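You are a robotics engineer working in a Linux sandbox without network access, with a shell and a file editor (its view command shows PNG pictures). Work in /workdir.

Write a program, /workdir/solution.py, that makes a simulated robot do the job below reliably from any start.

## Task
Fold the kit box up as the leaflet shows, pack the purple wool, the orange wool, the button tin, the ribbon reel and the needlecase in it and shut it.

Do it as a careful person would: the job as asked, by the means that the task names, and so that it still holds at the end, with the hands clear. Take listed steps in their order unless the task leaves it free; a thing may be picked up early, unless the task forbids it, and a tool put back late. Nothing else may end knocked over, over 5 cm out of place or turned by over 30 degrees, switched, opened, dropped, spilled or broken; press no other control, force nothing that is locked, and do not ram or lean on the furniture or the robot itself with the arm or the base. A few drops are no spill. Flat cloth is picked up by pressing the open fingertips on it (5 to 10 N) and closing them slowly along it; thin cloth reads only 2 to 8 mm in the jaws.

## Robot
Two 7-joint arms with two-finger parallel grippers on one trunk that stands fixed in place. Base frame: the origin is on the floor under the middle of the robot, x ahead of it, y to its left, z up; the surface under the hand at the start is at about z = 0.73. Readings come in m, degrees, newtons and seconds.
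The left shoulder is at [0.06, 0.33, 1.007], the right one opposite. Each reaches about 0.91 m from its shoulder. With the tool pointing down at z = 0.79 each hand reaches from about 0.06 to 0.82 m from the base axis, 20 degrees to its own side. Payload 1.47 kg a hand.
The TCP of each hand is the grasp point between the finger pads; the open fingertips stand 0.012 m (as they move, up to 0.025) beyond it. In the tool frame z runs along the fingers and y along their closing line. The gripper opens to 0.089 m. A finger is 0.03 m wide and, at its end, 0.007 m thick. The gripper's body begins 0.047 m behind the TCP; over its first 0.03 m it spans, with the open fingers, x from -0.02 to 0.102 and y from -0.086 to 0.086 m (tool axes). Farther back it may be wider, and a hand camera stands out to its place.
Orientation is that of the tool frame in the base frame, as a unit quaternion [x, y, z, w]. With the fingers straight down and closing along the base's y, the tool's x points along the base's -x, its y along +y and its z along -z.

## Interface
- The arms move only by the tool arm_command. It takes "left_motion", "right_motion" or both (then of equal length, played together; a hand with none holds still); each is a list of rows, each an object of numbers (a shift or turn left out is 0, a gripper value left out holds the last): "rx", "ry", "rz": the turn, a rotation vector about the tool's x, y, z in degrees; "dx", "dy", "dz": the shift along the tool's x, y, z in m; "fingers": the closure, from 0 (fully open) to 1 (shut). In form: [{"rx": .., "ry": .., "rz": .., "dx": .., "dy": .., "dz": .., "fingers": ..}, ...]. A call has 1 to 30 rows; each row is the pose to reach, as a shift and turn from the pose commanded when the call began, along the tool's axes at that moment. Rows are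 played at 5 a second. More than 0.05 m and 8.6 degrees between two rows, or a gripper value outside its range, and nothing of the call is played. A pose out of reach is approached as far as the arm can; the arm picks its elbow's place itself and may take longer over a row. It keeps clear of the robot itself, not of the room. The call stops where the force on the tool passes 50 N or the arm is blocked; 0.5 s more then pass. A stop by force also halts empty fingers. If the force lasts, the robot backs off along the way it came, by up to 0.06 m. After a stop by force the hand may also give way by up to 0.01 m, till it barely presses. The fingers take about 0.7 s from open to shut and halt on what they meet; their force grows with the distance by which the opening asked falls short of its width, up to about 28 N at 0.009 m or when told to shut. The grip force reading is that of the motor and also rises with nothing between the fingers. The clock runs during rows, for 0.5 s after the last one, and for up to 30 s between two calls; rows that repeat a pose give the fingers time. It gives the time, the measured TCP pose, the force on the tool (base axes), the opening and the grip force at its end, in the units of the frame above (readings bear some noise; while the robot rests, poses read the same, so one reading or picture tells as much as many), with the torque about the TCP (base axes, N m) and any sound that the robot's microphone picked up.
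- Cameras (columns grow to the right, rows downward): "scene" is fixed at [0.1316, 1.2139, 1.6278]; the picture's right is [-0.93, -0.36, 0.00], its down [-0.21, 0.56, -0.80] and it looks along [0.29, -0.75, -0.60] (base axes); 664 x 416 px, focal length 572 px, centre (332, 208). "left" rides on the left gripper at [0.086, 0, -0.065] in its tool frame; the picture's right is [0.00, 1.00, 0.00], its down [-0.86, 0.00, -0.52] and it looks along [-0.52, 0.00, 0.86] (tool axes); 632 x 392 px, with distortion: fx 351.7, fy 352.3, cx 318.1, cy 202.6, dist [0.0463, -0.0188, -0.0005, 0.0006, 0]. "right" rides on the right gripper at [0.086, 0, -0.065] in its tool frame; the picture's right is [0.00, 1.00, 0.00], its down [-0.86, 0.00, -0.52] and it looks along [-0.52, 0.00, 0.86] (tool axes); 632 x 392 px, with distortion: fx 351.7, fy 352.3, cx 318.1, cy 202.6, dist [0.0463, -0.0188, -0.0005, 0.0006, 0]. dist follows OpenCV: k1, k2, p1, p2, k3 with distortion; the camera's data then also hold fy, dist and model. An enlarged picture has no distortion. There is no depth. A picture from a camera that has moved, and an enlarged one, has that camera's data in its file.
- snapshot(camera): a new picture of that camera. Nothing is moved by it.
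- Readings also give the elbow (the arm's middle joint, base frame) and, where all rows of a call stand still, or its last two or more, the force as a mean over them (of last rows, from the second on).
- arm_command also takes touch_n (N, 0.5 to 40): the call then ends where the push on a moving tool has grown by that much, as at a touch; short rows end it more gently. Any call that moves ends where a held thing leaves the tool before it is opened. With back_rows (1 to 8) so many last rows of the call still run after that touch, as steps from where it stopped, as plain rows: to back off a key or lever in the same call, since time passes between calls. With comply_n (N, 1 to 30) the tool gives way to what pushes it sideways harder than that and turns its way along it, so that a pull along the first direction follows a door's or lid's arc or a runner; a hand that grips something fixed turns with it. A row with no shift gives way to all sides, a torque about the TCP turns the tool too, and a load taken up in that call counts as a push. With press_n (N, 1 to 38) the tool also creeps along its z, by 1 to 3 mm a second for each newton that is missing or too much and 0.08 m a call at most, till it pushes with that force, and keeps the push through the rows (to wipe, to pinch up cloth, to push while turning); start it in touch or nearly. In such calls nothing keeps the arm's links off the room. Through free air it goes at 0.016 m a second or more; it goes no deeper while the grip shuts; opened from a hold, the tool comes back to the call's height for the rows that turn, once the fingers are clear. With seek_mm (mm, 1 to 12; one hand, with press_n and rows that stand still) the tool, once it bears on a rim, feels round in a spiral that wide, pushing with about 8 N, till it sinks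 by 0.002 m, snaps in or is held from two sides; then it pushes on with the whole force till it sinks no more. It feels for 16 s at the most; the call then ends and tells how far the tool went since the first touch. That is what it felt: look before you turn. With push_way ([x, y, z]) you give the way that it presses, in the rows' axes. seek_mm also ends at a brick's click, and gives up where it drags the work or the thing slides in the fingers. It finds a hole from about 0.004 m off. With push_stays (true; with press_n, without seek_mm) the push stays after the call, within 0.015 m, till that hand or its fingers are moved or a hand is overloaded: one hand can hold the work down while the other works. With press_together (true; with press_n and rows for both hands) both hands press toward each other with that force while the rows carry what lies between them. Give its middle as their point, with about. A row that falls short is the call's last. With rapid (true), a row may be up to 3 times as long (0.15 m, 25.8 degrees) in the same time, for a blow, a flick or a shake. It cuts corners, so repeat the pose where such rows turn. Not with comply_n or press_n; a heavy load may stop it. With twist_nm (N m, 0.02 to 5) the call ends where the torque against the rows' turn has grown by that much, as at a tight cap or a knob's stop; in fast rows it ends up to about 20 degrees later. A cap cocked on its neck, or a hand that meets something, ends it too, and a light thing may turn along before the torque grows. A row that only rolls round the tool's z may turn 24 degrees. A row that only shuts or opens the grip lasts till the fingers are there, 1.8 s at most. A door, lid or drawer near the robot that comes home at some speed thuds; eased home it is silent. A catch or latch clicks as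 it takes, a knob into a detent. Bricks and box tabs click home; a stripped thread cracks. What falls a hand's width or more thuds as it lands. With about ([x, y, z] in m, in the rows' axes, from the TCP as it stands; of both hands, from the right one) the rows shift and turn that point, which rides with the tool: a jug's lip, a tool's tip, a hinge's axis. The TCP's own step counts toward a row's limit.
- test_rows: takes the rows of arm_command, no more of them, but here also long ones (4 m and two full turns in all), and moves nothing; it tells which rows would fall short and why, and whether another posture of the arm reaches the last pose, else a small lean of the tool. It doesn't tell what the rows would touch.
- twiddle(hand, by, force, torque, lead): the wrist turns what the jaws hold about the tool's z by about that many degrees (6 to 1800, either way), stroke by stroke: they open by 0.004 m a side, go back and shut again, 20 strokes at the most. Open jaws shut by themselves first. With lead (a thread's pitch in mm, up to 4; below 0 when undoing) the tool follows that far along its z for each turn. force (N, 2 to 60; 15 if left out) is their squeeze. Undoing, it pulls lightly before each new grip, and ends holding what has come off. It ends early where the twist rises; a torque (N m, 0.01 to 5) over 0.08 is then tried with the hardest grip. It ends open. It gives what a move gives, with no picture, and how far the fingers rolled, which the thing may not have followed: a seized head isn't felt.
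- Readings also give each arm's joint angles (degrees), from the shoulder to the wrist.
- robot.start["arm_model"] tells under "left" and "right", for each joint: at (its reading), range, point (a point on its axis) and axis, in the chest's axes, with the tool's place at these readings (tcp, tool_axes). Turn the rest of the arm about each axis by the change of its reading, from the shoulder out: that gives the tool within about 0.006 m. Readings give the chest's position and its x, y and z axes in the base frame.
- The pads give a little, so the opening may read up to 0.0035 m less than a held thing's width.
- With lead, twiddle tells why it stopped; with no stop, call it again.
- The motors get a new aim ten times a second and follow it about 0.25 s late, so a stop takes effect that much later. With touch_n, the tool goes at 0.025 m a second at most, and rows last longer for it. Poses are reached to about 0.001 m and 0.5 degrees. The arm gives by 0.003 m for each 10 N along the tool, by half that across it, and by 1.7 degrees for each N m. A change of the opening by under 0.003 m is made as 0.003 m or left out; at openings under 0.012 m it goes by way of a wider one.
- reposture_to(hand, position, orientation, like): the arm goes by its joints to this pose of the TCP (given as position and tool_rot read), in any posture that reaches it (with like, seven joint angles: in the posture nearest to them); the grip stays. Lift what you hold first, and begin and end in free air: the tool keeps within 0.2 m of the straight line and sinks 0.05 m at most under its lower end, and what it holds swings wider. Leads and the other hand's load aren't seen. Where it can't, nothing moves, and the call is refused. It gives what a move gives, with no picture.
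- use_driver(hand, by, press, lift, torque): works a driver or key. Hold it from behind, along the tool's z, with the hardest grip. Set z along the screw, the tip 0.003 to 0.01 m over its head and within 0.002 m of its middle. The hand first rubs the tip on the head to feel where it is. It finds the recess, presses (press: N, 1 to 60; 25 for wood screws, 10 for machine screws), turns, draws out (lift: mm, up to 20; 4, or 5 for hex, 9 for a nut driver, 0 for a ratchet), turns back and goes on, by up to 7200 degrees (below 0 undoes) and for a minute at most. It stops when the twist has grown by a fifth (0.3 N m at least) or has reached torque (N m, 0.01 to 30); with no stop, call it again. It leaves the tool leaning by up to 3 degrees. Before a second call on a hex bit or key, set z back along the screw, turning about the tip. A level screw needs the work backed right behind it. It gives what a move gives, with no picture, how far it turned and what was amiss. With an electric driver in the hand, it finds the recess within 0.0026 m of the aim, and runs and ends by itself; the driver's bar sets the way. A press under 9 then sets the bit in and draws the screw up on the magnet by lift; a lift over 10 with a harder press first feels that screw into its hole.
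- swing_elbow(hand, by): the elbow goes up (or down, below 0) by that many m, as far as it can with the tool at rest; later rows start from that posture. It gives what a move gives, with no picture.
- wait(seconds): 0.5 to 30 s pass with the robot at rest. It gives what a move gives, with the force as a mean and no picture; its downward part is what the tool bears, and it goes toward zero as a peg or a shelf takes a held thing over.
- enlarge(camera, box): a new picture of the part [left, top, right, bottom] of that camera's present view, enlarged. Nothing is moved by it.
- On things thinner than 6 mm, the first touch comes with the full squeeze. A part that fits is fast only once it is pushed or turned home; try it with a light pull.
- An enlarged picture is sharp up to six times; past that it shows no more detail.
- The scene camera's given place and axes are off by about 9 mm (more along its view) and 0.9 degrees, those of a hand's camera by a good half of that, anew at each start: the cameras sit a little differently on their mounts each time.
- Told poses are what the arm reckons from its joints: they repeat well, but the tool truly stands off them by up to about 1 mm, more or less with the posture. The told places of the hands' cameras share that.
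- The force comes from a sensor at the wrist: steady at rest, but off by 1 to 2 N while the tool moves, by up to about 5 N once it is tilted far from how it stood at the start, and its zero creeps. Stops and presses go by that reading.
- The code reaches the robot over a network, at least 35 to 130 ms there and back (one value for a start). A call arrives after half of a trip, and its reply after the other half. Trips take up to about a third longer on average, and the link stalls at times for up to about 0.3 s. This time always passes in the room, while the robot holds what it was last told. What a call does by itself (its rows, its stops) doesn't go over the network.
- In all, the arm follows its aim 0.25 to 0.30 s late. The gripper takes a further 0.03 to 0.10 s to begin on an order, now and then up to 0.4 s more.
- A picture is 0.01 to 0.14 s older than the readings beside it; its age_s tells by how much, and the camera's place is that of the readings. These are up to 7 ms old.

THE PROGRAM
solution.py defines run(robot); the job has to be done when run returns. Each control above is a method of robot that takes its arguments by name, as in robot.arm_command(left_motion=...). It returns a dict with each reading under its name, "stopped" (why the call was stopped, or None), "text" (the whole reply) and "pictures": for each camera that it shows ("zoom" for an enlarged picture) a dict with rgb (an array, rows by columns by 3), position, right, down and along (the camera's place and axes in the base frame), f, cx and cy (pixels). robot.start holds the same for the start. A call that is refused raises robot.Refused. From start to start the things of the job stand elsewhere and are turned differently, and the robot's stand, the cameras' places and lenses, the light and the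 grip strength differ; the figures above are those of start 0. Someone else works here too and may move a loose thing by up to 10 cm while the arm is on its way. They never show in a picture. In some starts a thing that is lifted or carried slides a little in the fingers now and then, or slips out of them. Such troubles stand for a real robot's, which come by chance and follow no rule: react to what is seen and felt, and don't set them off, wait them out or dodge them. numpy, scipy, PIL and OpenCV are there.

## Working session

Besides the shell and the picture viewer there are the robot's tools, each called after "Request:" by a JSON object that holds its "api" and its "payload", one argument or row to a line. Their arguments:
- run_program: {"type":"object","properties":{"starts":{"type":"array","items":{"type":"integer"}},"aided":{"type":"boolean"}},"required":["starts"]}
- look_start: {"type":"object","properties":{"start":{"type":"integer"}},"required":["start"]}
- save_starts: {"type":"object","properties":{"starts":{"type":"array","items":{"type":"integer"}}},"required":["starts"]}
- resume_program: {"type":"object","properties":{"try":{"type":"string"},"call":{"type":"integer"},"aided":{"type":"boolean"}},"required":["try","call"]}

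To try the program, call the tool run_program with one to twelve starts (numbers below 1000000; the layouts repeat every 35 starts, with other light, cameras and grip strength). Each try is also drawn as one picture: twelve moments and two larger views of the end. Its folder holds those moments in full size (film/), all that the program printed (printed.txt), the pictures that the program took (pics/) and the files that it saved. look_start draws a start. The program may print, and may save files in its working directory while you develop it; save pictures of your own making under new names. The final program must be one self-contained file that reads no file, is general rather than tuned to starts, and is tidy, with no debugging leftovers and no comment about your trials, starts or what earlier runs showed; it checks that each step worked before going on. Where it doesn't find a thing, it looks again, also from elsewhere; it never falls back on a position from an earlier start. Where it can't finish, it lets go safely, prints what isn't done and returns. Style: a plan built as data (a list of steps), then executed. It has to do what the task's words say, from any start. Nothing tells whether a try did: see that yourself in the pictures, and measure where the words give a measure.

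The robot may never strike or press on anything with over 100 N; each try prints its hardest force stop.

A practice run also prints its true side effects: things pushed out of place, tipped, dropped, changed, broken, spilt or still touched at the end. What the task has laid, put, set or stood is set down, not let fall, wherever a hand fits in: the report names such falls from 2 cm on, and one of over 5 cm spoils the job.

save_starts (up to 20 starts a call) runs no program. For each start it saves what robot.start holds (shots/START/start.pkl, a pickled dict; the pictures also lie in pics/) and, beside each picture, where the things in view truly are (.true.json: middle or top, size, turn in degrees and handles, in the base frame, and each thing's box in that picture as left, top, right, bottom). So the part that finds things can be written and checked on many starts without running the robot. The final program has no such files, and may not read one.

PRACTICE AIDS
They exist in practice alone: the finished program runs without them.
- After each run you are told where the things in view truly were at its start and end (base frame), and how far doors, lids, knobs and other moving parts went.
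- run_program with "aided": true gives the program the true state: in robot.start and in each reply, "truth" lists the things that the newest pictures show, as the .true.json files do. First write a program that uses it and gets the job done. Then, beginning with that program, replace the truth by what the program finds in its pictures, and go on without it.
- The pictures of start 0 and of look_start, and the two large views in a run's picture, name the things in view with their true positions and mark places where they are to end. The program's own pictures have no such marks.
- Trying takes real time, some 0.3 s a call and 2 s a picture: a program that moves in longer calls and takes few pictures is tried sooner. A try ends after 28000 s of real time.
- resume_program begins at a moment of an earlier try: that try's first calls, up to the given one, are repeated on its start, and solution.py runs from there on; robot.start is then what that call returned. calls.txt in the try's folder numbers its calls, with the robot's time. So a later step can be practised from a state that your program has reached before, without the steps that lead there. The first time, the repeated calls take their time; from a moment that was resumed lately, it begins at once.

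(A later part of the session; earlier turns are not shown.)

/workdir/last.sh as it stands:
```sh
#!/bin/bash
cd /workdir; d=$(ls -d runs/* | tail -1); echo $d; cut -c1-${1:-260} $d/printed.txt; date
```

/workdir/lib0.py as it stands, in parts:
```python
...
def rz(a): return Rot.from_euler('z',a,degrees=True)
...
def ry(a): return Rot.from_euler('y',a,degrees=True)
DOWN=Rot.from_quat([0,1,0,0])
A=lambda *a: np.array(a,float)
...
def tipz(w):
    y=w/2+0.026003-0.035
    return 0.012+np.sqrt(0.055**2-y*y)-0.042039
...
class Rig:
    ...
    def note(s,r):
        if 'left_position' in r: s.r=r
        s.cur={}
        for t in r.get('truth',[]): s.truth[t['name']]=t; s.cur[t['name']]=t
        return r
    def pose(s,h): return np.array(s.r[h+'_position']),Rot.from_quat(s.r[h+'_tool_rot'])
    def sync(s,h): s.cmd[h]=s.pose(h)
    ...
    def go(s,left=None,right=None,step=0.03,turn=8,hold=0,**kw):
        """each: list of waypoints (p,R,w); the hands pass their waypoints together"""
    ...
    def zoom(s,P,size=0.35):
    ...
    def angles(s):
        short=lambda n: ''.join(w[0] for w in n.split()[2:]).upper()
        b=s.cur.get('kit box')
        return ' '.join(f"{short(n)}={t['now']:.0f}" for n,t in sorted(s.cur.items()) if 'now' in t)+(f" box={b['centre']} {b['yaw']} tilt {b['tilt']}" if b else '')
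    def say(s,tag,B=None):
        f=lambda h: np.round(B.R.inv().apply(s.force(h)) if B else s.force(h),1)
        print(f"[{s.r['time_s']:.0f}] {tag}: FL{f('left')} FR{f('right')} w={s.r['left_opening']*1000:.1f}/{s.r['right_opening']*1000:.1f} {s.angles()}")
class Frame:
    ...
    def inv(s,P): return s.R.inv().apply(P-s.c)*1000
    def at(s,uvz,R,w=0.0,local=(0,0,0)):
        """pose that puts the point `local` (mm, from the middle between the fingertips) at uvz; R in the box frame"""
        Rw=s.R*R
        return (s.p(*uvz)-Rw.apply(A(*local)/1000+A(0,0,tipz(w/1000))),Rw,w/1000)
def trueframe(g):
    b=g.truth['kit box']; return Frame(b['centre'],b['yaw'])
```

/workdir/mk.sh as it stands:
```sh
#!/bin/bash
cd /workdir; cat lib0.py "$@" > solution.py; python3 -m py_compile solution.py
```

```bash
cd /workdir; ./last.sh | grep -v -E "^(left_|right_|chest)"; python3 mont.py -1 3 660
```

```text
runs/007_start8
stopped in row 6 (right hand): the force on the tool changed by as much as was asked; the commanded pose now lies on the row's line, as far along as the tool got [-49.9845 -29.4123  27.3   ]
[7] touch: FL[0.  0.  0.2] FR[ 0.3 -0.   0.7] w=0.0/0.0 BW=0 FW=0 IW=-0 LFE=0 LS=0 RBE=0 RFE=0 RS=0 WT=-0 box=[0.447, 0.132, 0.731] 24.0 tilt 0
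stopped in row 7 (left hand): the force on the tool changed by as much as was asked; the commanded pose now lies on the row's line, as far along as the tool got [160.0554   9.6324  24.3   ]
[9] touch: FL[ 0.1 -0.2  0.6] FR[0.  0.  0.3] w=0.0/0.0 BW=0 FW=0 IW=-0 LFE=0 LS=0 RBE=0 RFE=0 RS=0 WT=-0 box=[0.447, 0.132, 0.731] 24.0 tilt 0
time_s: 8.8
left joints allow a turn about the tool's z of: [160.0, -260.0]
stopped in row 7 (left hand): the force on the tool changed by as much as was asked; the commanded pose now lies on the row's line, as far along as the tool got
[10] press: FL[-0.  -0.2  0.2] FR[-2.8 -2.6  9.3] w=0.0/0.0 BW=0 FW=0 IW=-0 LFE=0 LS=0 RBE=0 RFE=0 RS=0 WT=-0 box=[0.447, 0.132, 0.731] 24.0 tilt 0
[-49.8631 -30.1231  27.    ] [159.6899   9.7951  24.4   ]
[11] edge 148: FL[ 0.1 -0.   0.2] FR[-2.7 -2.6  9.4] w=0.0/0.0 BW=0 FW=0 IW=-0 LFE=0 LS=0 RBE=0 RFE=0 RS=0 WT=-0 box=[0.447, 0.132, 0.731] 24.0 tilt 0
[12] edge 146: FL[ 0.  -0.   0.1] FR[-2.7 -2.5  9.3] w=0.0/0.0 BW=0 FW=0 IW=-0 LFE=0 LS=0 RBE=0 RFE=0 RS=0 WT=-0 box=[0.447, 0.133, 0.731] 24.0 tilt 0
[14] edge 145: FL[ 1.3  0.1 -0. ] FR[-2.7 -2.5  9.3] w=0.0/0.0 BW=0 FW=0 IW=-0 LFE=0 LS=0 RBE=0 RFE=0 RS=0 WT=-0 box=[0.447, 0.133, 0.731] 24.0 tilt 0
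[15] edge 144: FL[0.7 0.4 2.3] FR[-2.5 -2.4  9.2] w=0.0/0.0 BW=0 FW=0 IW=-0 LFE=0 LS=0 RBE=0 RFE=0 RS=-0 WT=-0 box=[0.447, 0.133, 0.731] 24.0 tilt 0
[16] arc 3: FL[ 0.2 -0.1  0.3] FR[-2.6 -2.4  9.2] w=0.0/0.0 BW=0 FW=0 IW=-0 LFE=0 LS=0 RBE=0 RFE=0 RS=-0 WT=-0 box=[0.447, 0.133, 0.731] 24.0 tilt 0
[17] arc 6: FL[-0.1 -0.3  0.1] FR[-2.5 -2.3  9.2] w=0.0/0.0 BW=0 FW=0 IW=-0 LFE=0 LS=0 RBE=0 RFE=0 RS=-0 WT=-0 box=[0.447, 0.133, 0.731] 24.0 tilt 0
[18] arc 10: FL[-0.1 -0.1 -0. ] FR[-2.5 -2.3  9.2] w=0.0/0.0 BW=0 FW=0 IW=-0 LFE=0 LS=0 RBE=0 RFE=0 RS=-0 WT=-0 box=[0.447, 0.133, 0.731] 24.0 tilt 0
[20] arc 15: FL[-0.1  0.2  0. ] FR[-2.4 -2.2  9.2] w=0.0/0.0 BW=0 FW=0 IW=-0 LFE=0 LS=0 RBE=0 RFE=0 RS=-0 WT=-0 box=[0.447, 0.133, 0.731] 24.0 tilt 0
[21] arc 20: FL[-0. -0.  0.] FR[-2.3 -2.1  9.1] w=0.0/0.0 BW=0 FW=0 IW=-0 LFE=0 LS=0 RBE=0 RFE=0 RS=-0 WT=-0 box=[0.447, 0.133, 0.731] 24.0 tilt 0
[23] arc 30: FL[0.1 0.1 0.1] FR[-2.3 -2.1  9.1] w=0.0/0.0 BW=0 FW=0 IW=-0 LFE=0 LS=0 RBE=0 RFE=0 RS=-0 WT=-0 box=[0.447, 0.133, 0.731] 24.0 tilt 0
[24] arc 40: FL[ 0.1 -0.1 -0.1] FR[-2.2 -2.   9. ] w=0.0/0.0 BW=0 FW=0 IW=-0 LFE=0 LS=0 RBE=0 RFE=0 RS=0 WT=-0 box=[0.447, 0.133, 0.731] 24.0 tilt 0
[26] arc 50: FL[0.  0.  0.2] FR[-2.1 -1.9  8.9] w=0.0/0.0 BW=0 FW=0 IW=-0 LFE=0 LS=0 RBE=0 RFE=0 RS=0 WT=-0 box=[0.447, 0.133, 0.731] 24.0 tilt 0
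[27] arc 60: FL[-0.1 -0.2 -0. ] FR[-1.8 -1.6  8.9] w=0.0/0.0 BW=0 FW=0 IW=-0 LFE=0 LS=0 RBE=0 RFE=0 RS=0 WT=-0 box=[0.447, 0.133, 0.731] 24.0 tilt 0
[29] released: FL[0.  0.  0.1] FR[-1.3 -1.   8.8] w=0.0/0.0 BW=0 FW=0 IW=-0 LFE=0 LS=0 RBE=0 RFE=0 RS=0 WT=-0 box=[0.447, 0.133, 0.731] 24.0 tilt 0
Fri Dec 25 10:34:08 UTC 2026
/workdir/runs/007_start8 3
```

View /workdir/pics/m.png

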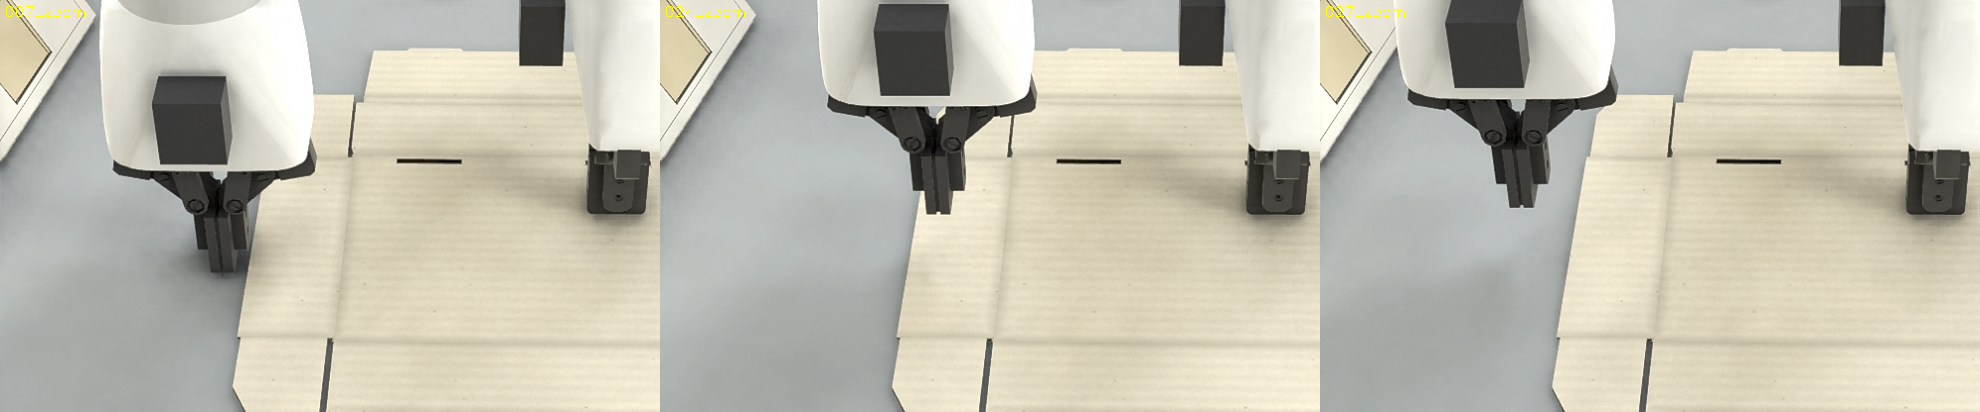

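```bash
cd /workdir; cat >> lib0.py <<'EOF'
import builtins
_log=open('log.txt','w')
def print(*a): builtins.print(*a,file=_log,flush=True)
EOF
cat > last.sh <<'EOF'
#!/bin/bash
cd /workdir; d=$(ls -d runs/* | tail -1); echo $d; cut -c1-${1:-260} $d/log.txt; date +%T
EOF
cat > e1.py <<'EOF'
def run(robot):
    g=Rig(robot); B=trueframe(g)
    Rr=rz(0)*DOWN
    Rl=rz(90)*DOWN
    g.go(left=B.at((160,10,120),Rl),right=B.at((-60,-30,100),Rr))
    g.go(right=B.at((-60,-30,-1),Rr))
    def trial(name,R,w,local,z0,amax=25):
        print(name)
        g.go(left=[B.at((156,10,30),R,w,local),B.at((156,10,6),R,w,local)])
        r=g.go(left=B.at((156,10,-5),R,w,local),touch_n=2,step=0.003)
        p,Rm=g.pose('left'); z=B.inv(p+Rm.apply(A(*local)/1000+A(0,0,tipz(w/1000))))[2]; print('touch z',z)
        z+=0.2
        for u in (147,145,144,143):
            g.go(left=B.at((u,10,z),R,w,local),hold=2); g.say(f'edge {u}',B)
        L=46.5
        for a in (3,8,15,amax):
            t=np.radians(a)
            g.go(left=B.at((96.5+L*np.cos(t),10,z+L*np.sin(t)),R,w,local),hold=2,step=0.004); g.say(f'arc {a}',B)
        g.go(left=B.at((160,10,25),R,w,local),hold=2,step=0.01); g.say('released',B)
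    trial('side',rz(180)*DOWN,0,(-15,0,0),0,15) if 0 else None
    trial('pad tilt 5',ry(5)*Rl,70,(0,-35,0),0,15)
    trial('outer tilt 35',ry(35)*Rl,0,(0,7,0),0,15)
    trial('side',rz(180)*DOWN,0,(-15,0,0),0,15)
EOF
./mk.sh e1.py; python3 - <<'EOF'
import re
s=open('/workdir/lib0.py').read()
s=s.replace("""        print(f"[{s.r['time_s']:.0f}] {tag}: FL{f('left')} FR{f('right')} w={s.r['left_opening']*1000:.1f}/{s.r['right_opening']*1000:.1f} {s.angles()}")""",
"""        a=s.angles().split(' box='); new=[x for x in a[0].split() if x.replace('-0','0') not in getattr(s,'old',[])]; s.old=[x.replace('-0','0') for x in a[0].split()]
        b=a[1] if len(a)>1 and a[1]!=getattr(s,'oldb','') else ''; s.oldb=a[1] if len(a)>1 else ''
        ff=lambda h:','.join(f'{x:.1f}' for x in f(h)) if np.linalg.norm(f(h))>0.45 else '-'
        print(f"[{s.r['time_s']:.0f}] {tag}: L {ff('left')} R {ff('right')} {' '.join(new)} {b}")""")
open('/workdir/lib0.py','w').write(s)
EOF
./mk.sh e1.py
```

```text
(no output)
```

Request:
{"api": "run_program", "payload": {
  "starts": [8],
  "aided": true
}}

```text
start 8: the program ran to its end; ended at 49 s after 35 calls; force stops 1, the hardest at 50 N; side effects: kit box is still touched; picture: runs/008_start8/film.png
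truly, at the start (base frame, m): kit box middle [0.447, 0.132, 0.731], turned 24.0 degrees; purple wool middle [0.614, -0.101, 0.739], turned 137.0 degrees; kit box inside top [0.446, 0.134, 0.733], turned 24.0 degrees; orange wool middle [0.764, -0.165, 0.739], turned -13.0 degrees; button tin middle [0.55, -0.238, 0.739], turned 137.0 degrees; ribbon reel middle [0.687, -0.264, 0.738], turned 145.0 degrees; needlecase middle [0.83, -0.079, 0.738], turned 155.0 degrees; kit box front wall middle [0.488, 0.039, 0.731], turned to -0.0 degrees (shut 90.0, open 0.0); kit box wall top middle [0.499, 0.014, 0.731], turned to -0.0 degrees (shut 90.0, open 0.0); kit box left side middle [0.336, 0.083, 0.731], turned to 0.0 degrees (shut 90.0, open 0.0); kit box back wall middle [0.406, 0.225, 0.731], turned to -0.0 degrees (shut 90.0, open 0.0); kit box right side middle [0.558, 0.181, 0.731], turned to 0.0 degrees (shut 90.0, open 0.0); kit box inner wall middle [0.51, -0.011, 0.731], turned to -0.0 degrees (shut 90.0, open 0.0); kit box left front ear middle [0.377, -0.01, 0.731], turned to -0.0 degrees (shut 90.0, open 0.0); kit box right front ear middle [0.599, 0.087, 0.731], turned to -0.0 degrees (shut 90.0, open 0.0); kit box left back ear middle [0.296, 0.176, 0.731], turned to 0.0 degrees (shut 90.0, open 0.0)
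truly, at the end (base frame, m): kit box middle [0.444, 0.132, 0.731], turned 24.0 degrees; purple wool middle [0.614, -0.101, 0.739], turned 137.0 degrees; kit box inside top [0.443, 0.133, 0.733], turned 24.0 degrees; button tin middle [0.55, -0.238, 0.739], turned 137.0 degrees; ribbon reel middle [0.687, -0.264, 0.738], turned 145.0 degrees; needlecase middle [0.83, -0.079, 0.738], turned 155.0 degrees; kit box right side middle [0.555, 0.18, 0.732], turned to 0.0 degrees (shut 90.0, open 0.0); kit box left side middle [0.333, 0.083, 0.732], turned to 0.0 degrees (shut 90.0, open 0.0); kit box front wall middle [0.485, 0.039, 0.732], turned to 0.0 degrees (shut 90.0, open 0.0); kit box left front ear middle [0.374, -0.011, 0.732], turned to 0.0 degrees (shut 90.0, open 0.0); kit box wall top middle [0.496, 0.013, 0.732], turned to -0.0 degrees (shut 90.0, open 0.0); kit box right back ear middle [0.515, 0.272, 0.732], turned to 0.0 degrees (shut 90.0, open 0.0); kit box right front ear middle [0.596, 0.086, 0.732], turned to 0.0 degrees (shut 90.0, open 0.0); kit box inner wall middle [0.507, -0.012, 0.732], turned to -0.0 degrees (shut 90.0, open 0.0); kit box back wall middle [0.404, 0.224, 0.731], turned to 0.0 degrees (shut 90.0, open 0.0); kit box left back ear middle [0.293, 0.176, 0.732], turned to 0.0 degrees (shut 90.0, open 0.0)
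truly, parts that move: kit box front wall turns from 90 (shut) to 0 (open) degrees: -0 at the start, -0 to -0 on the way, 0 at the end; kit box wall top turns from 90 (shut) to 0 (open) degrees: -0 at the start, -0 to -0 on the way, -0 at the end; kit box left side turns from 90 (shut) to 0 (open) degrees: 0 at the start, 0 to 0.1 on the way, 0 at the end; kit box back wall turns from 90 (shut) to 0 (open) degrees: -0 at the start, -0 to -0 on the way, 0 at the end; kit box right side turns from 90 (shut) to 0 (open) degrees: 0 at the start, 0 to 0.1 on the way, 0 at the end; kit box inner wall turns from 90 (shut) to 0 (open) degrees: -0 at the start, -0 to -0 on the way, -0 at the end; kit box left front ear turns from 90 (shut) to 0 (open) degrees: -0 at the start, -0 to -0 on the way, 0 at the end; kit box right front ear turns from 90 (shut) to 0 (open) degrees: -0 at the start, -0 to -0 on the way, 0 at the end
```

```bash
cd /workdir; ./last.sh
```

```text
runs/008_start8
STOP stopped in row 4 (right hand): the force on the tool passed its limit at 50 N (the readings are from after the stop); the commanded pose is now the measured one
pad tilt 5
touch z 0.7601392756045879
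[9] edge 147: L - R - BW=0 FW=0 IW=-0 LFE=0 LS=0 RBE=0 RFE=0 RS=0 WT=-0 [0.447, 0.133, 0.731] 24.0 tilt 0
[11] edge 145: L - R -  
[12] edge 144: L - R -  [0.446, 0.132, 0.731] 24.0 tilt 0
[13] edge 143: L - R -  [0.445, 0.132, 0.731] 24.0 tilt 0
[14] arc 3: L - R -  
[16] arc 8: L - R -  
[17] arc 15: L - R -  
[18] arc 15: L - R -  
[20] released: L - R -  
outer tilt 35
touch z 6.7656716467759965
[23] edge 147: L - R -  
[24] edge 145: L - R -  
[26] edge 144: L - R -  
[27] edge 143: L - R -  
[28] arc 3: L - R -  
[30] arc 8: L - R -  
[31] arc 15: L - R -  
[32] arc 15: L - R -  
[33] released: L - R -  
side
touch z 0.19703617389044142
[39] edge 147: L - R -  
[40] edge 145: L - R -  
[42] edge 144: L - R -  
[43] edge 143: L - R -  [0.444, 0.132, 0.731] 24.0 tilt 0
[44] arc 3: L - R -  
[45] arc 8: L - R -  
[47] arc 15: L - R -0.3,0.2,0.3  
[48] arc 15: L - R -0.3,0.2,0.3  
[50] released: L - R -  
10:35:47
```

```bash
cd /workdir; python3 - <<'EOF'
s=open('e1.py').read()
s=s.replace("    g.go(right=B.at((-60,-30,-1),Rr))\n","    g.go(right=B.at((-60,-30,10),Rr)); g.go(right=B.at((-60,-30,-2),Rr),step=0.002)\n")
s=s.replace("    trial('outer tilt 35',ry(35)*Rl,0,(0,7,0),0,15)\n","    trial('pad tilt 12',ry(12)*Rl,70,(0,-35,0),0,15)\n")
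s=s.replace("(3,8,15,amax)","(3,8,15)")
open('e1.py','w').write(s)
EOF
./mk.sh e1.py
```

```text
(no output)
```

Request:
{"api": "run_program", "payload": {
  "starts": [8],
  "aided": true
}}

```text
start 8: the program ran to its end; ended at 47 s after 33 calls; force stops 0; side effects: kit box is still touched; picture: runs/009_start8/film.png
truly, at the start (base frame, m): kit box middle [0.447, 0.132, 0.731], turned 24.0 degrees; purple wool middle [0.614, -0.101, 0.739], turned 137.0 degrees; kit box inside top [0.446, 0.134, 0.733], turned 24.0 degrees; orange wool middle [0.764, -0.165, 0.739], turned -13.0 degrees; button tin middle [0.55, -0.238, 0.739], turned 137.0 degrees; ribbon reel middle [0.687, -0.264, 0.738], turned 145.0 degrees; needlecase middle [0.83, -0.079, 0.738], turned 155.0 degrees; kit box front wall middle [0.488, 0.039, 0.731], turned to -0.0 degrees (shut 90.0, open 0.0); kit box wall top middle [0.499, 0.014, 0.731], turned to -0.0 degrees (shut 90.0, open 0.0); kit box left side middle [0.336, 0.083, 0.731], turned to 0.0 degrees (shut 90.0, open 0.0); kit box back wall middle [0.406, 0.225, 0.731], turned to -0.0 degrees (shut 90.0, open 0.0); kit box right side middle [0.558, 0.181, 0.731], turned to 0.0 degrees (shut 90.0, open 0.0); kit box inner wall middle [0.51, -0.011, 0.731], turned to -0.0 degrees (shut 90.0, open 0.0); kit box left front ear middle [0.377, -0.01, 0.731], turned to -0.0 degrees (shut 90.0, open 0.0); kit box right front ear middle [0.599, 0.087, 0.731], turned to -0.0 degrees (shut 90.0, open 0.0); kit box left back ear middle [0.296, 0.176, 0.731], turned to 0.0 degrees (shut 90.0, open 0.0)
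truly, at the end (base frame, m): kit box middle [0.444, 0.132, 0.731], turned 24.0 degrees; purple wool middle [0.614, -0.101, 0.739], turned 137.0 degrees; kit box inside top [0.443, 0.133, 0.733], turned 24.0 degrees; button tin middle [0.55, -0.238, 0.739], turned 137.0 degrees; ribbon reel middle [0.687, -0.264, 0.738], turned 145.0 degrees; needlecase middle [0.83, -0.079, 0.738], turned 155.0 degrees; kit box right side middle [0.555, 0.18, 0.732], turned to 0.1 degrees (shut 90.0, open 0.0); kit box left side middle [0.333, 0.083, 0.732], turned to 0.0 degrees (shut 90.0, open 0.0); kit box front wall middle [0.485, 0.039, 0.732], turned to 0.0 degrees (shut 90.0, open 0.0); kit box left front ear middle [0.374, -0.011, 0.732], turned to 0.0 degrees (shut 90.0, open 0.0); kit box wall top middle [0.496, 0.013, 0.732], turned to -0.0 degrees (shut 90.0, open 0.0); kit box right back ear middle [0.515, 0.273, 0.732], turned to 0.0 degrees (shut 90.0, open 0.0); kit box right front ear middle [0.596, 0.086, 0.732], turned to 0.0 degrees (shut 90.0, open 0.0); kit box inner wall middle [0.507, -0.012, 0.732], turned to -0.0 degrees (shut 90.0, open 0.0); kit box back wall middle [0.404, 0.225, 0.731], turned to 0.0 degrees (shut 90.0, open 0.0); kit box left back ear middle [0.293, 0.176, 0.732], turned to 0.0 degrees (shut 90.0, open 0.0)
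truly, parts that move: kit box front wall turns from 90 (shut) to 0 (open) degrees: -0 at the start, -0 to -0 on the way, 0 at the end; kit box wall top turns from 90 (shut) to 0 (open) degrees: -0 at the start, -0 to -0 on the way, -0 at the end; kit box left side turns from 90 (shut) to 0 (open) degrees: 0 at the start, 0 to 0 on the way, 0 at the end; kit box back wall turns from 90 (shut) to 0 (open) degrees: -0 at the start, -0 to -0 on the way, 0 at the end; kit box right side turns from 90 (shut) to 0 (open) degrees: 0 at the start, 0 to 0.1 on the way, 0.1 at the end; kit box inner wall turns from 90 (shut) to 0 (open) degrees: -0 at the start, -0 to -0 on the way, -0 at the end; kit box left front ear turns from 90 (shut) to 0 (open) degrees: -0 at the start, -0 to -0 on the way, 0 at the end; kit box right front ear turns from 90 (shut) to 0 (open) degrees: -0 at the start, -0 to -0 on the way, 0 at the end
```

```bash
cd /workdir; ./last.sh
```

```text
runs/009_start8
pad tilt 5
touch z 0.6175864264786891
[11] edge 147: L - R -0.1,-0.1,0.7 BW=0 FW=0 IW=-0 LFE=0 LS=0 RBE=0 RFE=-0 RS=0 WT=-0 [0.447, 0.133, 0.731] 24.0 tilt 0
[12] edge 145: L 0.6,0.0,0.1 R -0.0,-0.2,0.8  [0.446, 0.132, 0.731] 24.0 tilt 0
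[13] edge 144: L 0.9,0.3,-0.1 R -0.3,-0.2,0.8  
[14] edge 143: L 0.6,0.2,0.0 R -0.1,-0.1,0.7  [0.445, 0.132, 0.732] 24.0 tilt 0
[15] arc 3: L - R -0.1,-0.1,0.7  [0.444, 0.132, 0.731] 24.0 tilt 0
[17] arc 8: L - R -0.1,-0.0,0.7  
[18] arc 15: L - R -0.1,-0.0,0.7  
[20] released: L - R -0.2,-0.1,0.7  
pad tilt 12
touch z 1.4079129877606624
[23] edge 147: L - R -0.2,0.0,0.7  
[24] edge 145: L - R -0.1,0.0,0.7  
[26] edge 144: L - R -0.1,-0.0,0.7  
[27] edge 143: L - R -0.1,-0.0,0.7  
[28] arc 3: L - R -0.1,-0.0,0.7  
[29] arc 8: L - R -0.1,-0.0,0.7  
[31] arc 15: L - R -0.2,0.0,0.7  
[32] released: L - R -0.3,0.0,0.7  
side
touch z 0.19225727799199183
[38] edge 147: L - R -  
[39] edge 145: L - R -  
[40] edge 144: L - R -  
[42] edge 143: L - R -  [0.444, 0.132, 0.732] 24.0 tilt 0
[43] arc 3: L - R -  [0.444, 0.132, 0.731] 24.0 tilt 0
[44] arc 8: L - R -  
[46] arc 15: L - R -  
[47] released: L - R -  
10:37:15
```

```bash
cd /workdir; cat > e1.py <<'EOF'
def extra(r): return [l for l in r['text'].split('\n') if not l.startswith(('left_','right_','chest','time'))]
def run(robot):
    g=Rig(robot); B=trueframe(g)
    Rr=rz(0)*DOWN
    Rl=rz(90)*DOWN
    g.go(left=B.at((160,10,120),Rl),right=B.at((-60,-30,100),Rr))
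    def rep(t,r): print(t,r['right_contact_force'],np.round(B.inv(g.pose('right')[0])-A(0,0,24.3),1),r['right_opening'],r['time_s'],extra(r))
    rep('10',g.go(right=B.at((-60,-30,10),Rr)))
    rep('-2',g.go(right=B.at((-60,-30,-2),Rr),step=0.002))
    rep('wait',g.note(robot.wait(seconds=1)))
    rep('left',g.go(left=B.at((160,10,100),Rl)))
    for z in (-2,-3,-4,0,2,4,2,1,0,-1,-2): rep(z,g.go(right=B.at((-60,-30,z),Rr)))
    rep('left',g.go(left=B.at((160,10,120),Rl)))
    rep('up',g.go(right=B.at((-60,-30,5),Rr)))
    rep('press',g.go(right=B.at((-60,-30,5),Rr),hold=8,press_n=15,push_stays=True))
    rep('left',g.go(left=B.at((160,10,100),Rl)))
    rep('left',g.go(left=B.at((160,10,120),Rl)))
    rep('wait',g.note(robot.wait(seconds=3)))
    r=g.note(robot.arm_command(right_motion=[{'dz':-0.01}])); rep('up10',r)
EOF
./mk.sh e1.py
```

```text
(no output)
```

Request:
{"api": "run_program", "payload": {
  "starts": [8]
}}

```text
start 8: the program crashed; ended at 0 s after 0 calls; force stops 0; side effects: none; picture: runs/010_start8/film.png
truly, at the start (base frame, m): kit box middle [0.447, 0.132, 0.731], turned 24.0 degrees; purple wool middle [0.614, -0.101, 0.739], turned 137.0 degrees; kit box inside top [0.446, 0.134, 0.733], turned 24.0 degrees; orange wool middle [0.764, -0.165, 0.739], turned -13.0 degrees; button tin middle [0.55, -0.238, 0.739], turned 137.0 degrees; ribbon reel middle [0.687, -0.264, 0.738], turned 145.0 degrees; needlecase middle [0.83, -0.079, 0.738], turned 155.0 degrees; kit box front wall middle [0.488, 0.039, 0.731], turned to -0.0 degrees (shut 90.0, open 0.0); kit box wall top middle [0.499, 0.014, 0.731], turned to -0.0 degrees (shut 90.0, open 0.0); kit box left side middle [0.336, 0.083, 0.731], turned to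 0.0 degrees (shut 90.0, open 0.0); kit box back wall middle [0.406, 0.225, 0.731], turned to -0.0 degrees (shut 90.0, open 0.0); kit box right side middle [0.558, 0.181, 0.731], turned to 0.0 degrees (shut 90.0, open 0.0); kit box inner wall middle [0.51, -0.011, 0.731], turned to -0.0 degrees (shut 90.0, open 0.0); kit box left front ear middle [0.377, -0.01, 0.731], turned to -0.0 degrees (shut 90.0, open 0.0); kit box right front ear middle [0.599, 0.087, 0.731], turned to -0.0 degrees (shut 90.0, open 0.0); kit box left back ear middle [0.296, 0.176, 0.731], turned to 0.0 degrees (shut 90.0, open 0.0)
truly, at the end (base frame, m): kit box middle [0.447, 0.132, 0.731], turned 24.0 degrees; purple wool middle [0.614, -0.101, 0.739], turned 137.0 degrees; kit box inside top [0.446, 0.134, 0.733], turned 24.0 degrees; orange wool middle [0.764, -0.165, 0.739], turned -13.0 degrees; button tin middle [0.55, -0.238, 0.739], turned 137.0 degrees; ribbon reel middle [0.687, -0.264, 0.738], turned 145.0 degrees; needlecase middle [0.83, -0.079, 0.738], turned 155.0 degrees; kit box front wall middle [0.488, 0.039, 0.731], turned to -0.0 degrees (shut 90.0, open 0.0); kit box wall top middle [0.499, 0.014, 0.731], turned to -0.0 degrees (shut 90.0, open 0.0); kit box left side middle [0.336, 0.083, 0.731], turned to 0.0 degrees (shut 90.0, open 0.0); kit box back wall middle [0.406, 0.225, 0.731], turned to -0.0 degrees (shut 90.0, open 0.0); kit box right side middle [0.558, 0.181, 0.731], turned to 0.0 degrees (shut 90.0, open 0.0); kit box inner wall middle [0.51, -0.011, 0.731], turned to -0.0 degrees (shut 90.0, open 0.0); kit box left front ear middle [0.377, -0.01, 0.731], turned to -0.0 degrees (shut 90.0, open 0.0); kit box right front ear middle [0.599, 0.087,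 0.731], turned to -0.0 degrees (shut 90.0, open 0.0); kit box left back ear middle [0.296, 0.176, 0.731], turned to 0.0 degrees (shut 90.0, open 0.0)
truly, parts that move: kit box front wall turns from 90 (shut) to 0 (open) degrees: -0 at the start, -0 to -0 on the way, -0 at the end; kit box wall top turns from 90 (shut) to 0 (open) degrees: -0 at the start, -0 to -0 on the way, -0 at the end; kit box left side turns from 90 (shut) to 0 (open) degrees: 0 at the start, 0 to 0 on the way, 0 at the end; kit box back wall turns from 90 (shut) to 0 (open) degrees: -0 at the start, -0 to -0 on the way, -0 at the end; kit box right side turns from 90 (shut) to 0 (open) degrees: 0 at the start, 0 to 0 on the way, 0 at the end; kit box inner wall turns from 90 (shut) to 0 (open) degrees: -0 at the start, -0 to -0 on the way, -0 at the end; kit box left front ear turns from 90 (shut) to 0 (open) degrees: -0 at the start, -0 to -0 on the way, -0 at the end; kit box right front ear turns from 90 (shut) to 0 (open) degrees: -0 at the start, -0 to -0 on the way, -0 at the end
Traceback (most recent call last):
  File "solution.py", line 111, in run
    g=Rig(robot); B=trueframe(g)
                    ~~~~~~~~~^^^
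  File "solution.py", line 105, in trueframe
    b=g.truth['kit box']; return Frame(b['centre'],b['yaw'])
      ~~~~~~~^^^^^^^^^^^
KeyError: 'kit box'
```

```bash
cd /workdir; ./last.sh 400; tail -3 $(ls -d runs/* | tail -1)/printed.txt
```

```text
runs/010_start8
10:37:58
    b=g.truth['kit box']; return Frame(b['centre'],b['yaw'])
      ~~~~~~~^^^^^^^^^^^
KeyError: 'kit box'
```

Request:
{"api": "run_program", "payload": {
  "starts": [8],
  "aided": true
}}

```text
start 8: the program ran to its end; ended at 28 s after 23 calls; force stops 0; side effects: none; picture: runs/011_start8/film.png
truly, at the start (base frame, m): kit box middle [0.447, 0.132, 0.731], turned 24.0 degrees; purple wool middle [0.614, -0.101, 0.739], turned 137.0 degrees; kit box inside top [0.446, 0.134, 0.733], turned 24.0 degrees; orange wool middle [0.764, -0.165, 0.739], turned -13.0 degrees; button tin middle [0.55, -0.238, 0.739], turned 137.0 degrees; ribbon reel middle [0.687, -0.264, 0.738], turned 145.0 degrees; needlecase middle [0.83, -0.079, 0.738], turned 155.0 degrees; kit box front wall middle [0.488, 0.039, 0.731], turned to -0.0 degrees (shut 90.0, open 0.0); kit box wall top middle [0.499, 0.014, 0.731], turned to -0.0 degrees (shut 90.0, open 0.0); kit box left side middle [0.336, 0.083, 0.731], turned to 0.0 degrees (shut 90.0, open 0.0); kit box back wall middle [0.406, 0.225, 0.731], turned to -0.0 degrees (shut 90.0, open 0.0); kit box right side middle [0.558, 0.181, 0.731], turned to 0.0 degrees (shut 90.0, open 0.0); kit box inner wall middle [0.51, -0.011, 0.731], turned to -0.0 degrees (shut 90.0, open 0.0); kit box left front ear middle [0.377, -0.01, 0.731], turned to -0.0 degrees (shut 90.0, open 0.0); kit box right front ear middle [0.599, 0.087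, 0.731], turned to -0.0 degrees (shut 90.0, open 0.0); kit box left back ear middle [0.296, 0.176, 0.731], turned to 0.0 degrees (shut 90.0, open 0.0)
truly, at the end (base frame, m): kit box middle [0.447, 0.133, 0.732], turned 24.0 degrees; purple wool middle [0.614, -0.101, 0.739], turned 137.0 degrees; kit box inside top [0.447, 0.135, 0.733], turned 24.0 degrees; orange wool middle [0.764, -0.165, 0.739], turned -13.0 degrees; button tin middle [0.55, -0.238, 0.739], turned 137.0 degrees; ribbon reel middle [0.687, -0.264, 0.738], turned 145.0 degrees; needlecase middle [0.83, -0.079, 0.738], turned 155.0 degrees; kit box left side middle [0.336, 0.085, 0.732], turned to 0.0 degrees (shut 90.0, open 0.0); kit box front wall middle [0.488, 0.04, 0.732], turned to 0.0 degrees (shut 90.0, open 0.0); kit box left front ear middle [0.378, -0.009, 0.732], turned to 0.0 degrees (shut 90.0, open 0.0); kit box wall top middle [0.499, 0.015, 0.732], turned to -0.0 degrees (shut 90.0, open 0.0); kit box inner wall middle [0.51, -0.01, 0.732], turned to -0.0 degrees (shut 90.0, open 0.0); kit box right side middle [0.558, 0.182, 0.732], turned to 0.0 degrees (shut 90.0, open 0.0); kit box left back ear middle [0.296, 0.177, 0.732], turned to 0.0 degrees (shut 90.0, open 0.0); kit box back wall middle [0.407, 0.226, 0.732], turned to -0.0 degrees (shut 90.0, open 0.0); kit box right back ear middle [0.518, 0.274, 0.732], turned to 0.0 degrees (shut 90.0, open 0.0)
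truly, parts that move: kit box front wall turns from 90 (shut) to 0 (open) degrees: -0 at the start, -0 to -0 on the way, 0 at the end; kit box wall top turns from 90 (shut) to 0 (open) degrees: -0 at the start, -0 to -0 on the way, -0 at the end; kit box left side turns from 90 (shut) to 0 (open) degrees: 0 at the start, 0 to 0 on the way, 0 at the end; kit box back wall turns from 90 (shut) to 0 (open) degrees: -0 at the start, -0 to -0 on the way, -0 at the end; kit box right side turns from 90 (shut) to 0 (open) degrees: 0 at the start, 0 to 0 on the way, 0 at the end; kit box inner wall turns from 90 (shut) to 0 (open) degrees: -0 at the start, -0 to -0 on the way, -0 at the end; kit box left front ear turns from 90 (shut) to 0 (open) degrees: -0 at the start, -0 to -0 on the way, 0 at the end; kit box right front ear turns from 90 (shut) to 0 (open) degrees: -0 at the start, -0 to -0 on the way, -0 at the end
```

```bash
cd /workdir; ./last.sh 400; tail -3 $(ls -d runs/* | tail -1)/printed.txt
```

```text
runs/011_start8
10 [-0.4, 0.4, 0.3] [-60.2 -29.7   9.9] 0.0 4.8 ["right joints allow a turn about the tool's z of: [290.0, -60.0]"]
-2 [-1.5, -3.3, 9.8] [-59.5 -29.    2.7] 0.0 6.5 ["right joints allow a turn about the tool's z of: [290.0, -60.0]"]
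wait [-1.3, -3.0, 9.7] [-59.5 -28.9   2.7] 0.0 8.1 []
left [-1.5, -3.3, 10.1] [-59.5 -28.9   2.7] 0.0 8.9 ["left joints allow a turn about the tool's z of: [130.0, -260.0]"]
-2 [-1.2, -3.0, 9.6] [-59.4 -28.9   2.7] 0.0 9.7 ["right joints allow a turn about the tool's z of: [290.0, -60.0]"]
-3 [-1.3, -3.0, 11.4] [-59.4 -28.9   2.7] 0.0 10.5 ["right joints allow a turn about the tool's z of: [290.0, -60.0]"]
-4 [-1.8, -3.9, 13.5] [-59.4 -28.9   2.7] 0.0 11.2 ["right joints allow a turn about the tool's z of: [290.0, -60.0]"]
0 [0.0, -0.2, 5.6] [-59.4 -28.9   2.8] 0.0 12.0 ["right joints allow a turn about the tool's z of: [290.0, -60.0]"]
2 [0.5, 1.0, 2.3] [-59.9 -29.4   2.9] 0.0 12.8 ["right joints allow a turn about the tool's z of: [290.0, -60.0]"]
4 [0.0, -0.2, 0.0] [-60.  -29.9   3.5] 0.0 13.6 ["right joints allow a turn about the tool's z of: [290.0, -60.0]"]
2 [-0.4, -0.9, 2.7] [-59.9 -29.7   2.8] 0.0 14.4 ["right joints allow a turn about the tool's z of: [290.0, -60.0]"]
1 [-0.9, -2.0, 4.5] [-59.9 -29.7   2.7] 0.0 15.2 ["right joints allow a turn about the tool's z of: [290.0, -60.0]"]
0 [-1.1, -2.8, 6.6] [-59.7 -29.7   2.7] 0.0 15.9 ["right joints allow a turn about the tool's z of: [290.0, -60.0]"]
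-1 [-1.5, -3.5, 8.5] [-59.7 -29.6   2.7] 0.0 16.7 ["right joints allow a turn about the tool's z of: [290.0, -60.0]"]
-2 [-2.3, -3.3, 10.1] [-59.6 -29.5   2.6] 0.0 17.6 ["right joints allow a turn about the tool's z of: [290.0, -60.0]"]
left [-2.0, -2.9, 10.0] [-59.6 -29.5   2.6] 0.0 18.4 ["left joints allow a turn about the tool's z of: [120.0, -260.0]"]
up [0.0, -0.1, 0.0] [-60.6 -30.4   4.4] 0.0 19.2 ["right joints allow a turn about the tool's z of: [290.0, -60.0]"]
press [-1.9, -6.0, 16.4] [-59.2 -29.6   2.6] 0.0 21.6 ["right joints allow a turn about the tool's z of: [290.0, -60.0]"]
left [-1.7, -5.3, 14.3] [-59.2 -29.6   2.6] 0.0 22.3 ["left joints allow a turn about the tool's z of: [130.0, -260.0]"]
left [-1.2, -5.0, 14.1] [-59.2 -29.6   2.7] 0.0 23.1 ["left joints allow a turn about the tool's z of: [120.0, -260.0]"]
wait [-1.2, -4.8, 14.2] [-59.  -29.5   2.7] 0.0 26.7 []
up10 [-0.2, 0.1, 0.1] [-60.2 -30.3   6.5] 0.0 28.2 ["right joints allow a turn about the tool's z of: [290.0, -60.0]"]
10:38:47
```

```bash
cd /workdir; cat > e1.py <<'EOF'
def run(robot):
    g=Rig(robot); B=trueframe(g)
    Rr=rz(0)*DOWN
    Rl=rz(90)*DOWN
    g.go(left=B.at((160,10,120),Rl),right=B.at((-60,-30,100),Rr))
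    g.go(right=B.at((-60,-30,10),Rr)); g.go(right=B.at((-60,-30,3),Rr),step=0.002)
    g.go(right=B.at((-60,-30,3),Rr),hold=8,press_n=15,push_stays=True); g.sync('right')
    def trial(name,R,w,local,arcs):
        print(name)
        B=trueframe(g)
        g.go(left=[B.at((156,10,30),R,w,local),B.at((156,10,6),R,w,local)])
        r=g.go(left=B.at((156,10,-5),R,w,local),touch_n=2,step=0.003)
        p,Rm=g.pose('left'); z=B.inv(p+Rm.apply(A(*local)/1000+A(0,0,tipz(w/1000))))[2]; print('touch z',z)
        z+=0.2
        for u in (147,145,144,143):
            g.go(left=B.at((u,10,z),R,w,local),hold=2); g.say(f'edge {u}',B)
        L=46.5
        for a in arcs:
            t=np.radians(a)
            g.go(left=B.at((96.5+L*np.cos(t),10,z+L*np.sin(t)),R,w,local),hold=2,step=0.004); g.say(f'arc {a}',B)
        g.go(left=B.at((160,10,25),R,w,local),hold=2,step=0.01); g.say('released',B)
    trial('pad tilt 5',ry(5)*Rl,70,(0,-35,0),(3,8,15))
    trial('pad tilt 12',ry(12)*Rl,70,(0,-35,0),(3,8,15))
    trial('side',rz(180)*DOWN,0,(-15,0,0),(3,8,15))
EOF
./mk.sh e1.py
```

```text
(no output)
```

Request:
{"api": "run_program", "payload": {
  "starts": [8],
  "aided": true
}}

```text
start 8: the program ran to its end; ended at 49 s after 34 calls; force stops 0; side effects: kit box is still touched; picture: runs/012_start8/film.png
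truly, at the start (base frame, m): kit box middle [0.447, 0.132, 0.731], turned 24.0 degrees; purple wool middle [0.614, -0.101, 0.739], turned 137.0 degrees; kit box inside top [0.446, 0.134, 0.733], turned 24.0 degrees; orange wool middle [0.764, -0.165, 0.739], turned -13.0 degrees; button tin middle [0.55, -0.238, 0.739], turned 137.0 degrees; ribbon reel middle [0.687, -0.264, 0.738], turned 145.0 degrees; needlecase middle [0.83, -0.079, 0.738], turned 155.0 degrees; kit box front wall middle [0.488, 0.039, 0.731], turned to -0.0 degrees (shut 90.0, open 0.0); kit box wall top middle [0.499, 0.014, 0.731], turned to -0.0 degrees (shut 90.0, open 0.0); kit box left side middle [0.336, 0.083, 0.731], turned to 0.0 degrees (shut 90.0, open 0.0); kit box back wall middle [0.406, 0.225, 0.731], turned to -0.0 degrees (shut 90.0, open 0.0); kit box right side middle [0.558, 0.181, 0.731], turned to 0.0 degrees (shut 90.0, open 0.0); kit box inner wall middle [0.51, -0.011, 0.731], turned to -0.0 degrees (shut 90.0, open 0.0); kit box left front ear middle [0.377, -0.01, 0.731], turned to -0.0 degrees (shut 90.0, open 0.0); kit box right front ear middle [0.599, 0.087, 0.731], turned to -0.0 degrees (shut 90.0, open 0.0); kit box left back ear middle [0.296, 0.176, 0.731], turned to 0.0 degrees (shut 90.0, open 0.0)
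truly, at the end (base frame, m): kit box middle [0.446, 0.134, 0.731], turned 24.0 degrees; purple wool middle [0.614, -0.101, 0.739], turned 137.0 degrees; kit box inside top [0.446, 0.136, 0.733], turned 24.0 degrees; button tin middle [0.55, -0.238, 0.739], turned 137.0 degrees; ribbon reel middle [0.687, -0.264, 0.738], turned 145.0 degrees; needlecase middle [0.83, -0.079, 0.738], turned 155.0 degrees; kit box right side middle [0.557, 0.184, 0.731], turned to -0.0 degrees (shut 90.0, open 0.0); kit box left side middle [0.336, 0.085, 0.732], turned to 0.1 degrees (shut 90.0, open 0.0); kit box front wall middle [0.488, 0.042, 0.732], turned to 0.0 degrees (shut 90.0, open 0.0); kit box left front ear middle [0.378, -0.009, 0.732], turned to 0.0 degrees (shut 90.0, open 0.0); kit box right back ear middle [0.515, 0.276, 0.732], turned to 0.0 degrees (shut 90.0, open 0.0); kit box wall top middle [0.499, 0.017, 0.732], turned to -0.0 degrees (shut 90.0, open 0.0); kit box right front ear middle [0.599, 0.091, 0.732], turned to -0.0 degrees (shut 90.0, open 0.0); kit box inner wall middle [0.511, -0.008, 0.732], turned to -0.0 degrees (shut 90.0, open 0.0); kit box back wall middle [0.405, 0.227, 0.731], turned to 0.0 degrees (shut 90.0, open 0.0); kit box left back ear middle [0.295, 0.177, 0.732], turned to 0.0 degrees (shut 90.0, open 0.0)
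truly, parts that move: kit box front wall turns from 90 (shut) to 0 (open) degrees: -0 at the start, -0 to -0 on the way, 0 at the end; kit box wall top turns from 90 (shut) to 0 (open) degrees: -0 at the start, -0 to -0 on the way, -0 at the end; kit box left side turns from 90 (shut) to 0 (open) degrees: 0 at the start, 0 to 0.1 on the way, 0.1 at the end; kit box back wall turns from 90 (shut) to 0 (open) degrees: -0 at the start, -0 to -0 on the way, 0 at the end; kit box right side turns from 90 (shut) to 0 (open) degrees: 0 at the start, 0 to 7.2 on the way, -0 at the end; kit box inner wall turns from 90 (shut) to 0 (open) degrees: -0 at the start, -0 to -0 on the way, -0 at the end; kit box left front ear turns from 90 (shut) to 0 (open) degrees: -0 at the start, -0 to -0 on the way, 0 at the end; kit box right front ear turns from 90 (shut) to 0 (open) degrees: -0 at the start, -0 to -0 on the way, -0 at the end
```

```bash
cd /workdir; ./last.sh 400; tail -3 $(ls -d runs/* | tail -1)/printed.txt
```

```text
runs/012_start8
pad tilt 5
touch z 0.8537952559287689
[13] edge 147: L - R -3.5,-3.6,14.8 BW=0 FW=0 IW=-0 LFE=0 LS=0 RBE=0 RFE=-0 RS=0 WT=-0 [0.447, 0.133, 0.731] 24.0 tilt 0
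[14] edge 145: L 0.9,0.0,-0.1 R -3.5,-3.6,14.8  
[15] edge 144: L 2.6,-0.1,-0.3 R -3.5,-3.5,14.8  
[16] edge 143: L 3.9,-0.2,-0.3 R -3.5,-3.5,14.8 RS=1 
[17] arc 3: L 4.2,-0.1,-0.7 R -3.5,-3.5,14.8 RS=3 
[19] arc 8: L 4.7,0.7,-1.5 R -3.6,-3.4,14.8 RS=7 
[20] arc 15: L - R -3.3,-3.2,14.6 RS=-0 
[22] released: L - R -3.3,-3.2,14.6  
pad tilt 12
touch z 1.3685583530230752
[25] edge 147: L - R -3.1,-2.9,14.4  [0.447, 0.134, 0.731] 24.0 tilt 0
[26] edge 145: L 1.2,0.2,-0.3 R -3.0,-2.9,14.4  
[28] edge 144: L 3.6,-0.1,-0.5 R -3.1,-2.9,14.5 RS=1 
[29] edge 143: L 4.0,-0.1,-0.4 R -3.1,-2.9,14.5  
[30] arc 3: L 4.1,-0.0,-0.9 R -3.1,-2.8,14.5 RS=3 
[31] arc 8: L 4.4,0.7,-1.7 R -3.2,-2.9,14.5 RS=7 
[33] arc 15: L - R -3.0,-2.6,14.3 RS=-0 
[34] released: L - R -3.0,-2.5,14.3  
side
touch z 0.29190891838903893
[40] edge 147: L - R -2.7,-2.2,14.2  
[41] edge 145: L - R -2.6,-2.2,14.1  
[42] edge 144: L 2.5,-0.2,0.8 R -2.7,-2.2,14.2  
[44] edge 143: L 4.4,-0.6,0.1 R -2.8,-2.2,14.3 RS=1 
[45] arc 3: L 4.5,0.1,-0.5 R -2.8,-2.2,14.3 RS=2 
[46] arc 8: L 4.8,0.0,-1.3 R -2.9,-2.1,14.3 RS=7 
[48] arc 15: L 0.4,-0.1,-0.3 R -2.8,-1.9,14.1 RS=-0 [0.446, 0.134, 0.731] 24.0 tilt 0
[49] released: L - R -2.9,-1.9,14.2  
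10:40:17
```

```bash
cd /workdir; cat > e1.py <<'EOF'
def run(robot):
    g=Rig(robot); B=trueframe(g)
    Rr=rz(0)*DOWN
    Rl=rz(90)*DOWN
    g.go(left=B.at((160,10,120),Rl),right=B.at((-60,10,100),Rr))
    g.go(right=B.at((-60,10,10),Rr)); g.go(right=B.at((-60,10,3),Rr),step=0.002)
    g.go(right=B.at((-60,10,3),Rr),hold=8,press_n=25,push_stays=True); g.sync('right')
    R=ry(5)*Rl; w=60; local=(0,-30,0)
    B=trueframe(g)
    g.go(left=[B.at((156,10,30),R,w,local),B.at((156,10,6),R,w,local)])
    z=1.0
    g.go(left=B.at((156,10,z),R,w,local),step=0.003)
    for u in (146,142,139):
        g.go(left=B.at((u,10,z),R,w,local),hold=2,step=0.004); g.say(f'edge {u}',B)
    L=42.5
    for a in (3,6,9,12,16,20,25,30,40,50,60):
        t=np.radians(a)
        g.go(left=B.at((96.5+L*np.cos(t),10,z+L*np.sin(t)),R,w,local),hold=2,step=0.004); g.say(f'arc {a}',B)
    g.zoom(B.p(100,0,30))
    g.go(left=B.at((160,10,40),R,w,local),hold=2,step=0.01); g.say('released',B)
    g.note(robot.wait(seconds=5)); g.say('wait',B)
    g.zoom(B.p(100,0,30))
    R=Rl; w=0; local=(0,7,0)
    g.go(left=[B.at((165,10,60),R,60,(0,-30,0)),B.at((165,10,60),R,w,local),B.at((165,10,15),R,w,local)])
    for a in (75,90,105,120,135):
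        t=np.radians(a); L=35
        g.go(left=[B.at((96.5+L*np.cos(x)+1.5*np.sin(x),10,1.5+L*np.sin(x)-1.5*np.cos(x)),R,w,local) for x in np.radians([30,45,60]+list(range(75,a+1,15)))],hold=2,step=0.01); g.say(f'push {a}',B)
        g.go(left=B.at((150,10,35),R,w,local),hold=2,step=0.01); g.say('released',B)
    g.note(robot.wait(seconds=10)); g.say('wait',B)
    g.zoom(B.p(100,0,30))
EOF
./mk.sh e1.py
```

```text
(no output)
```

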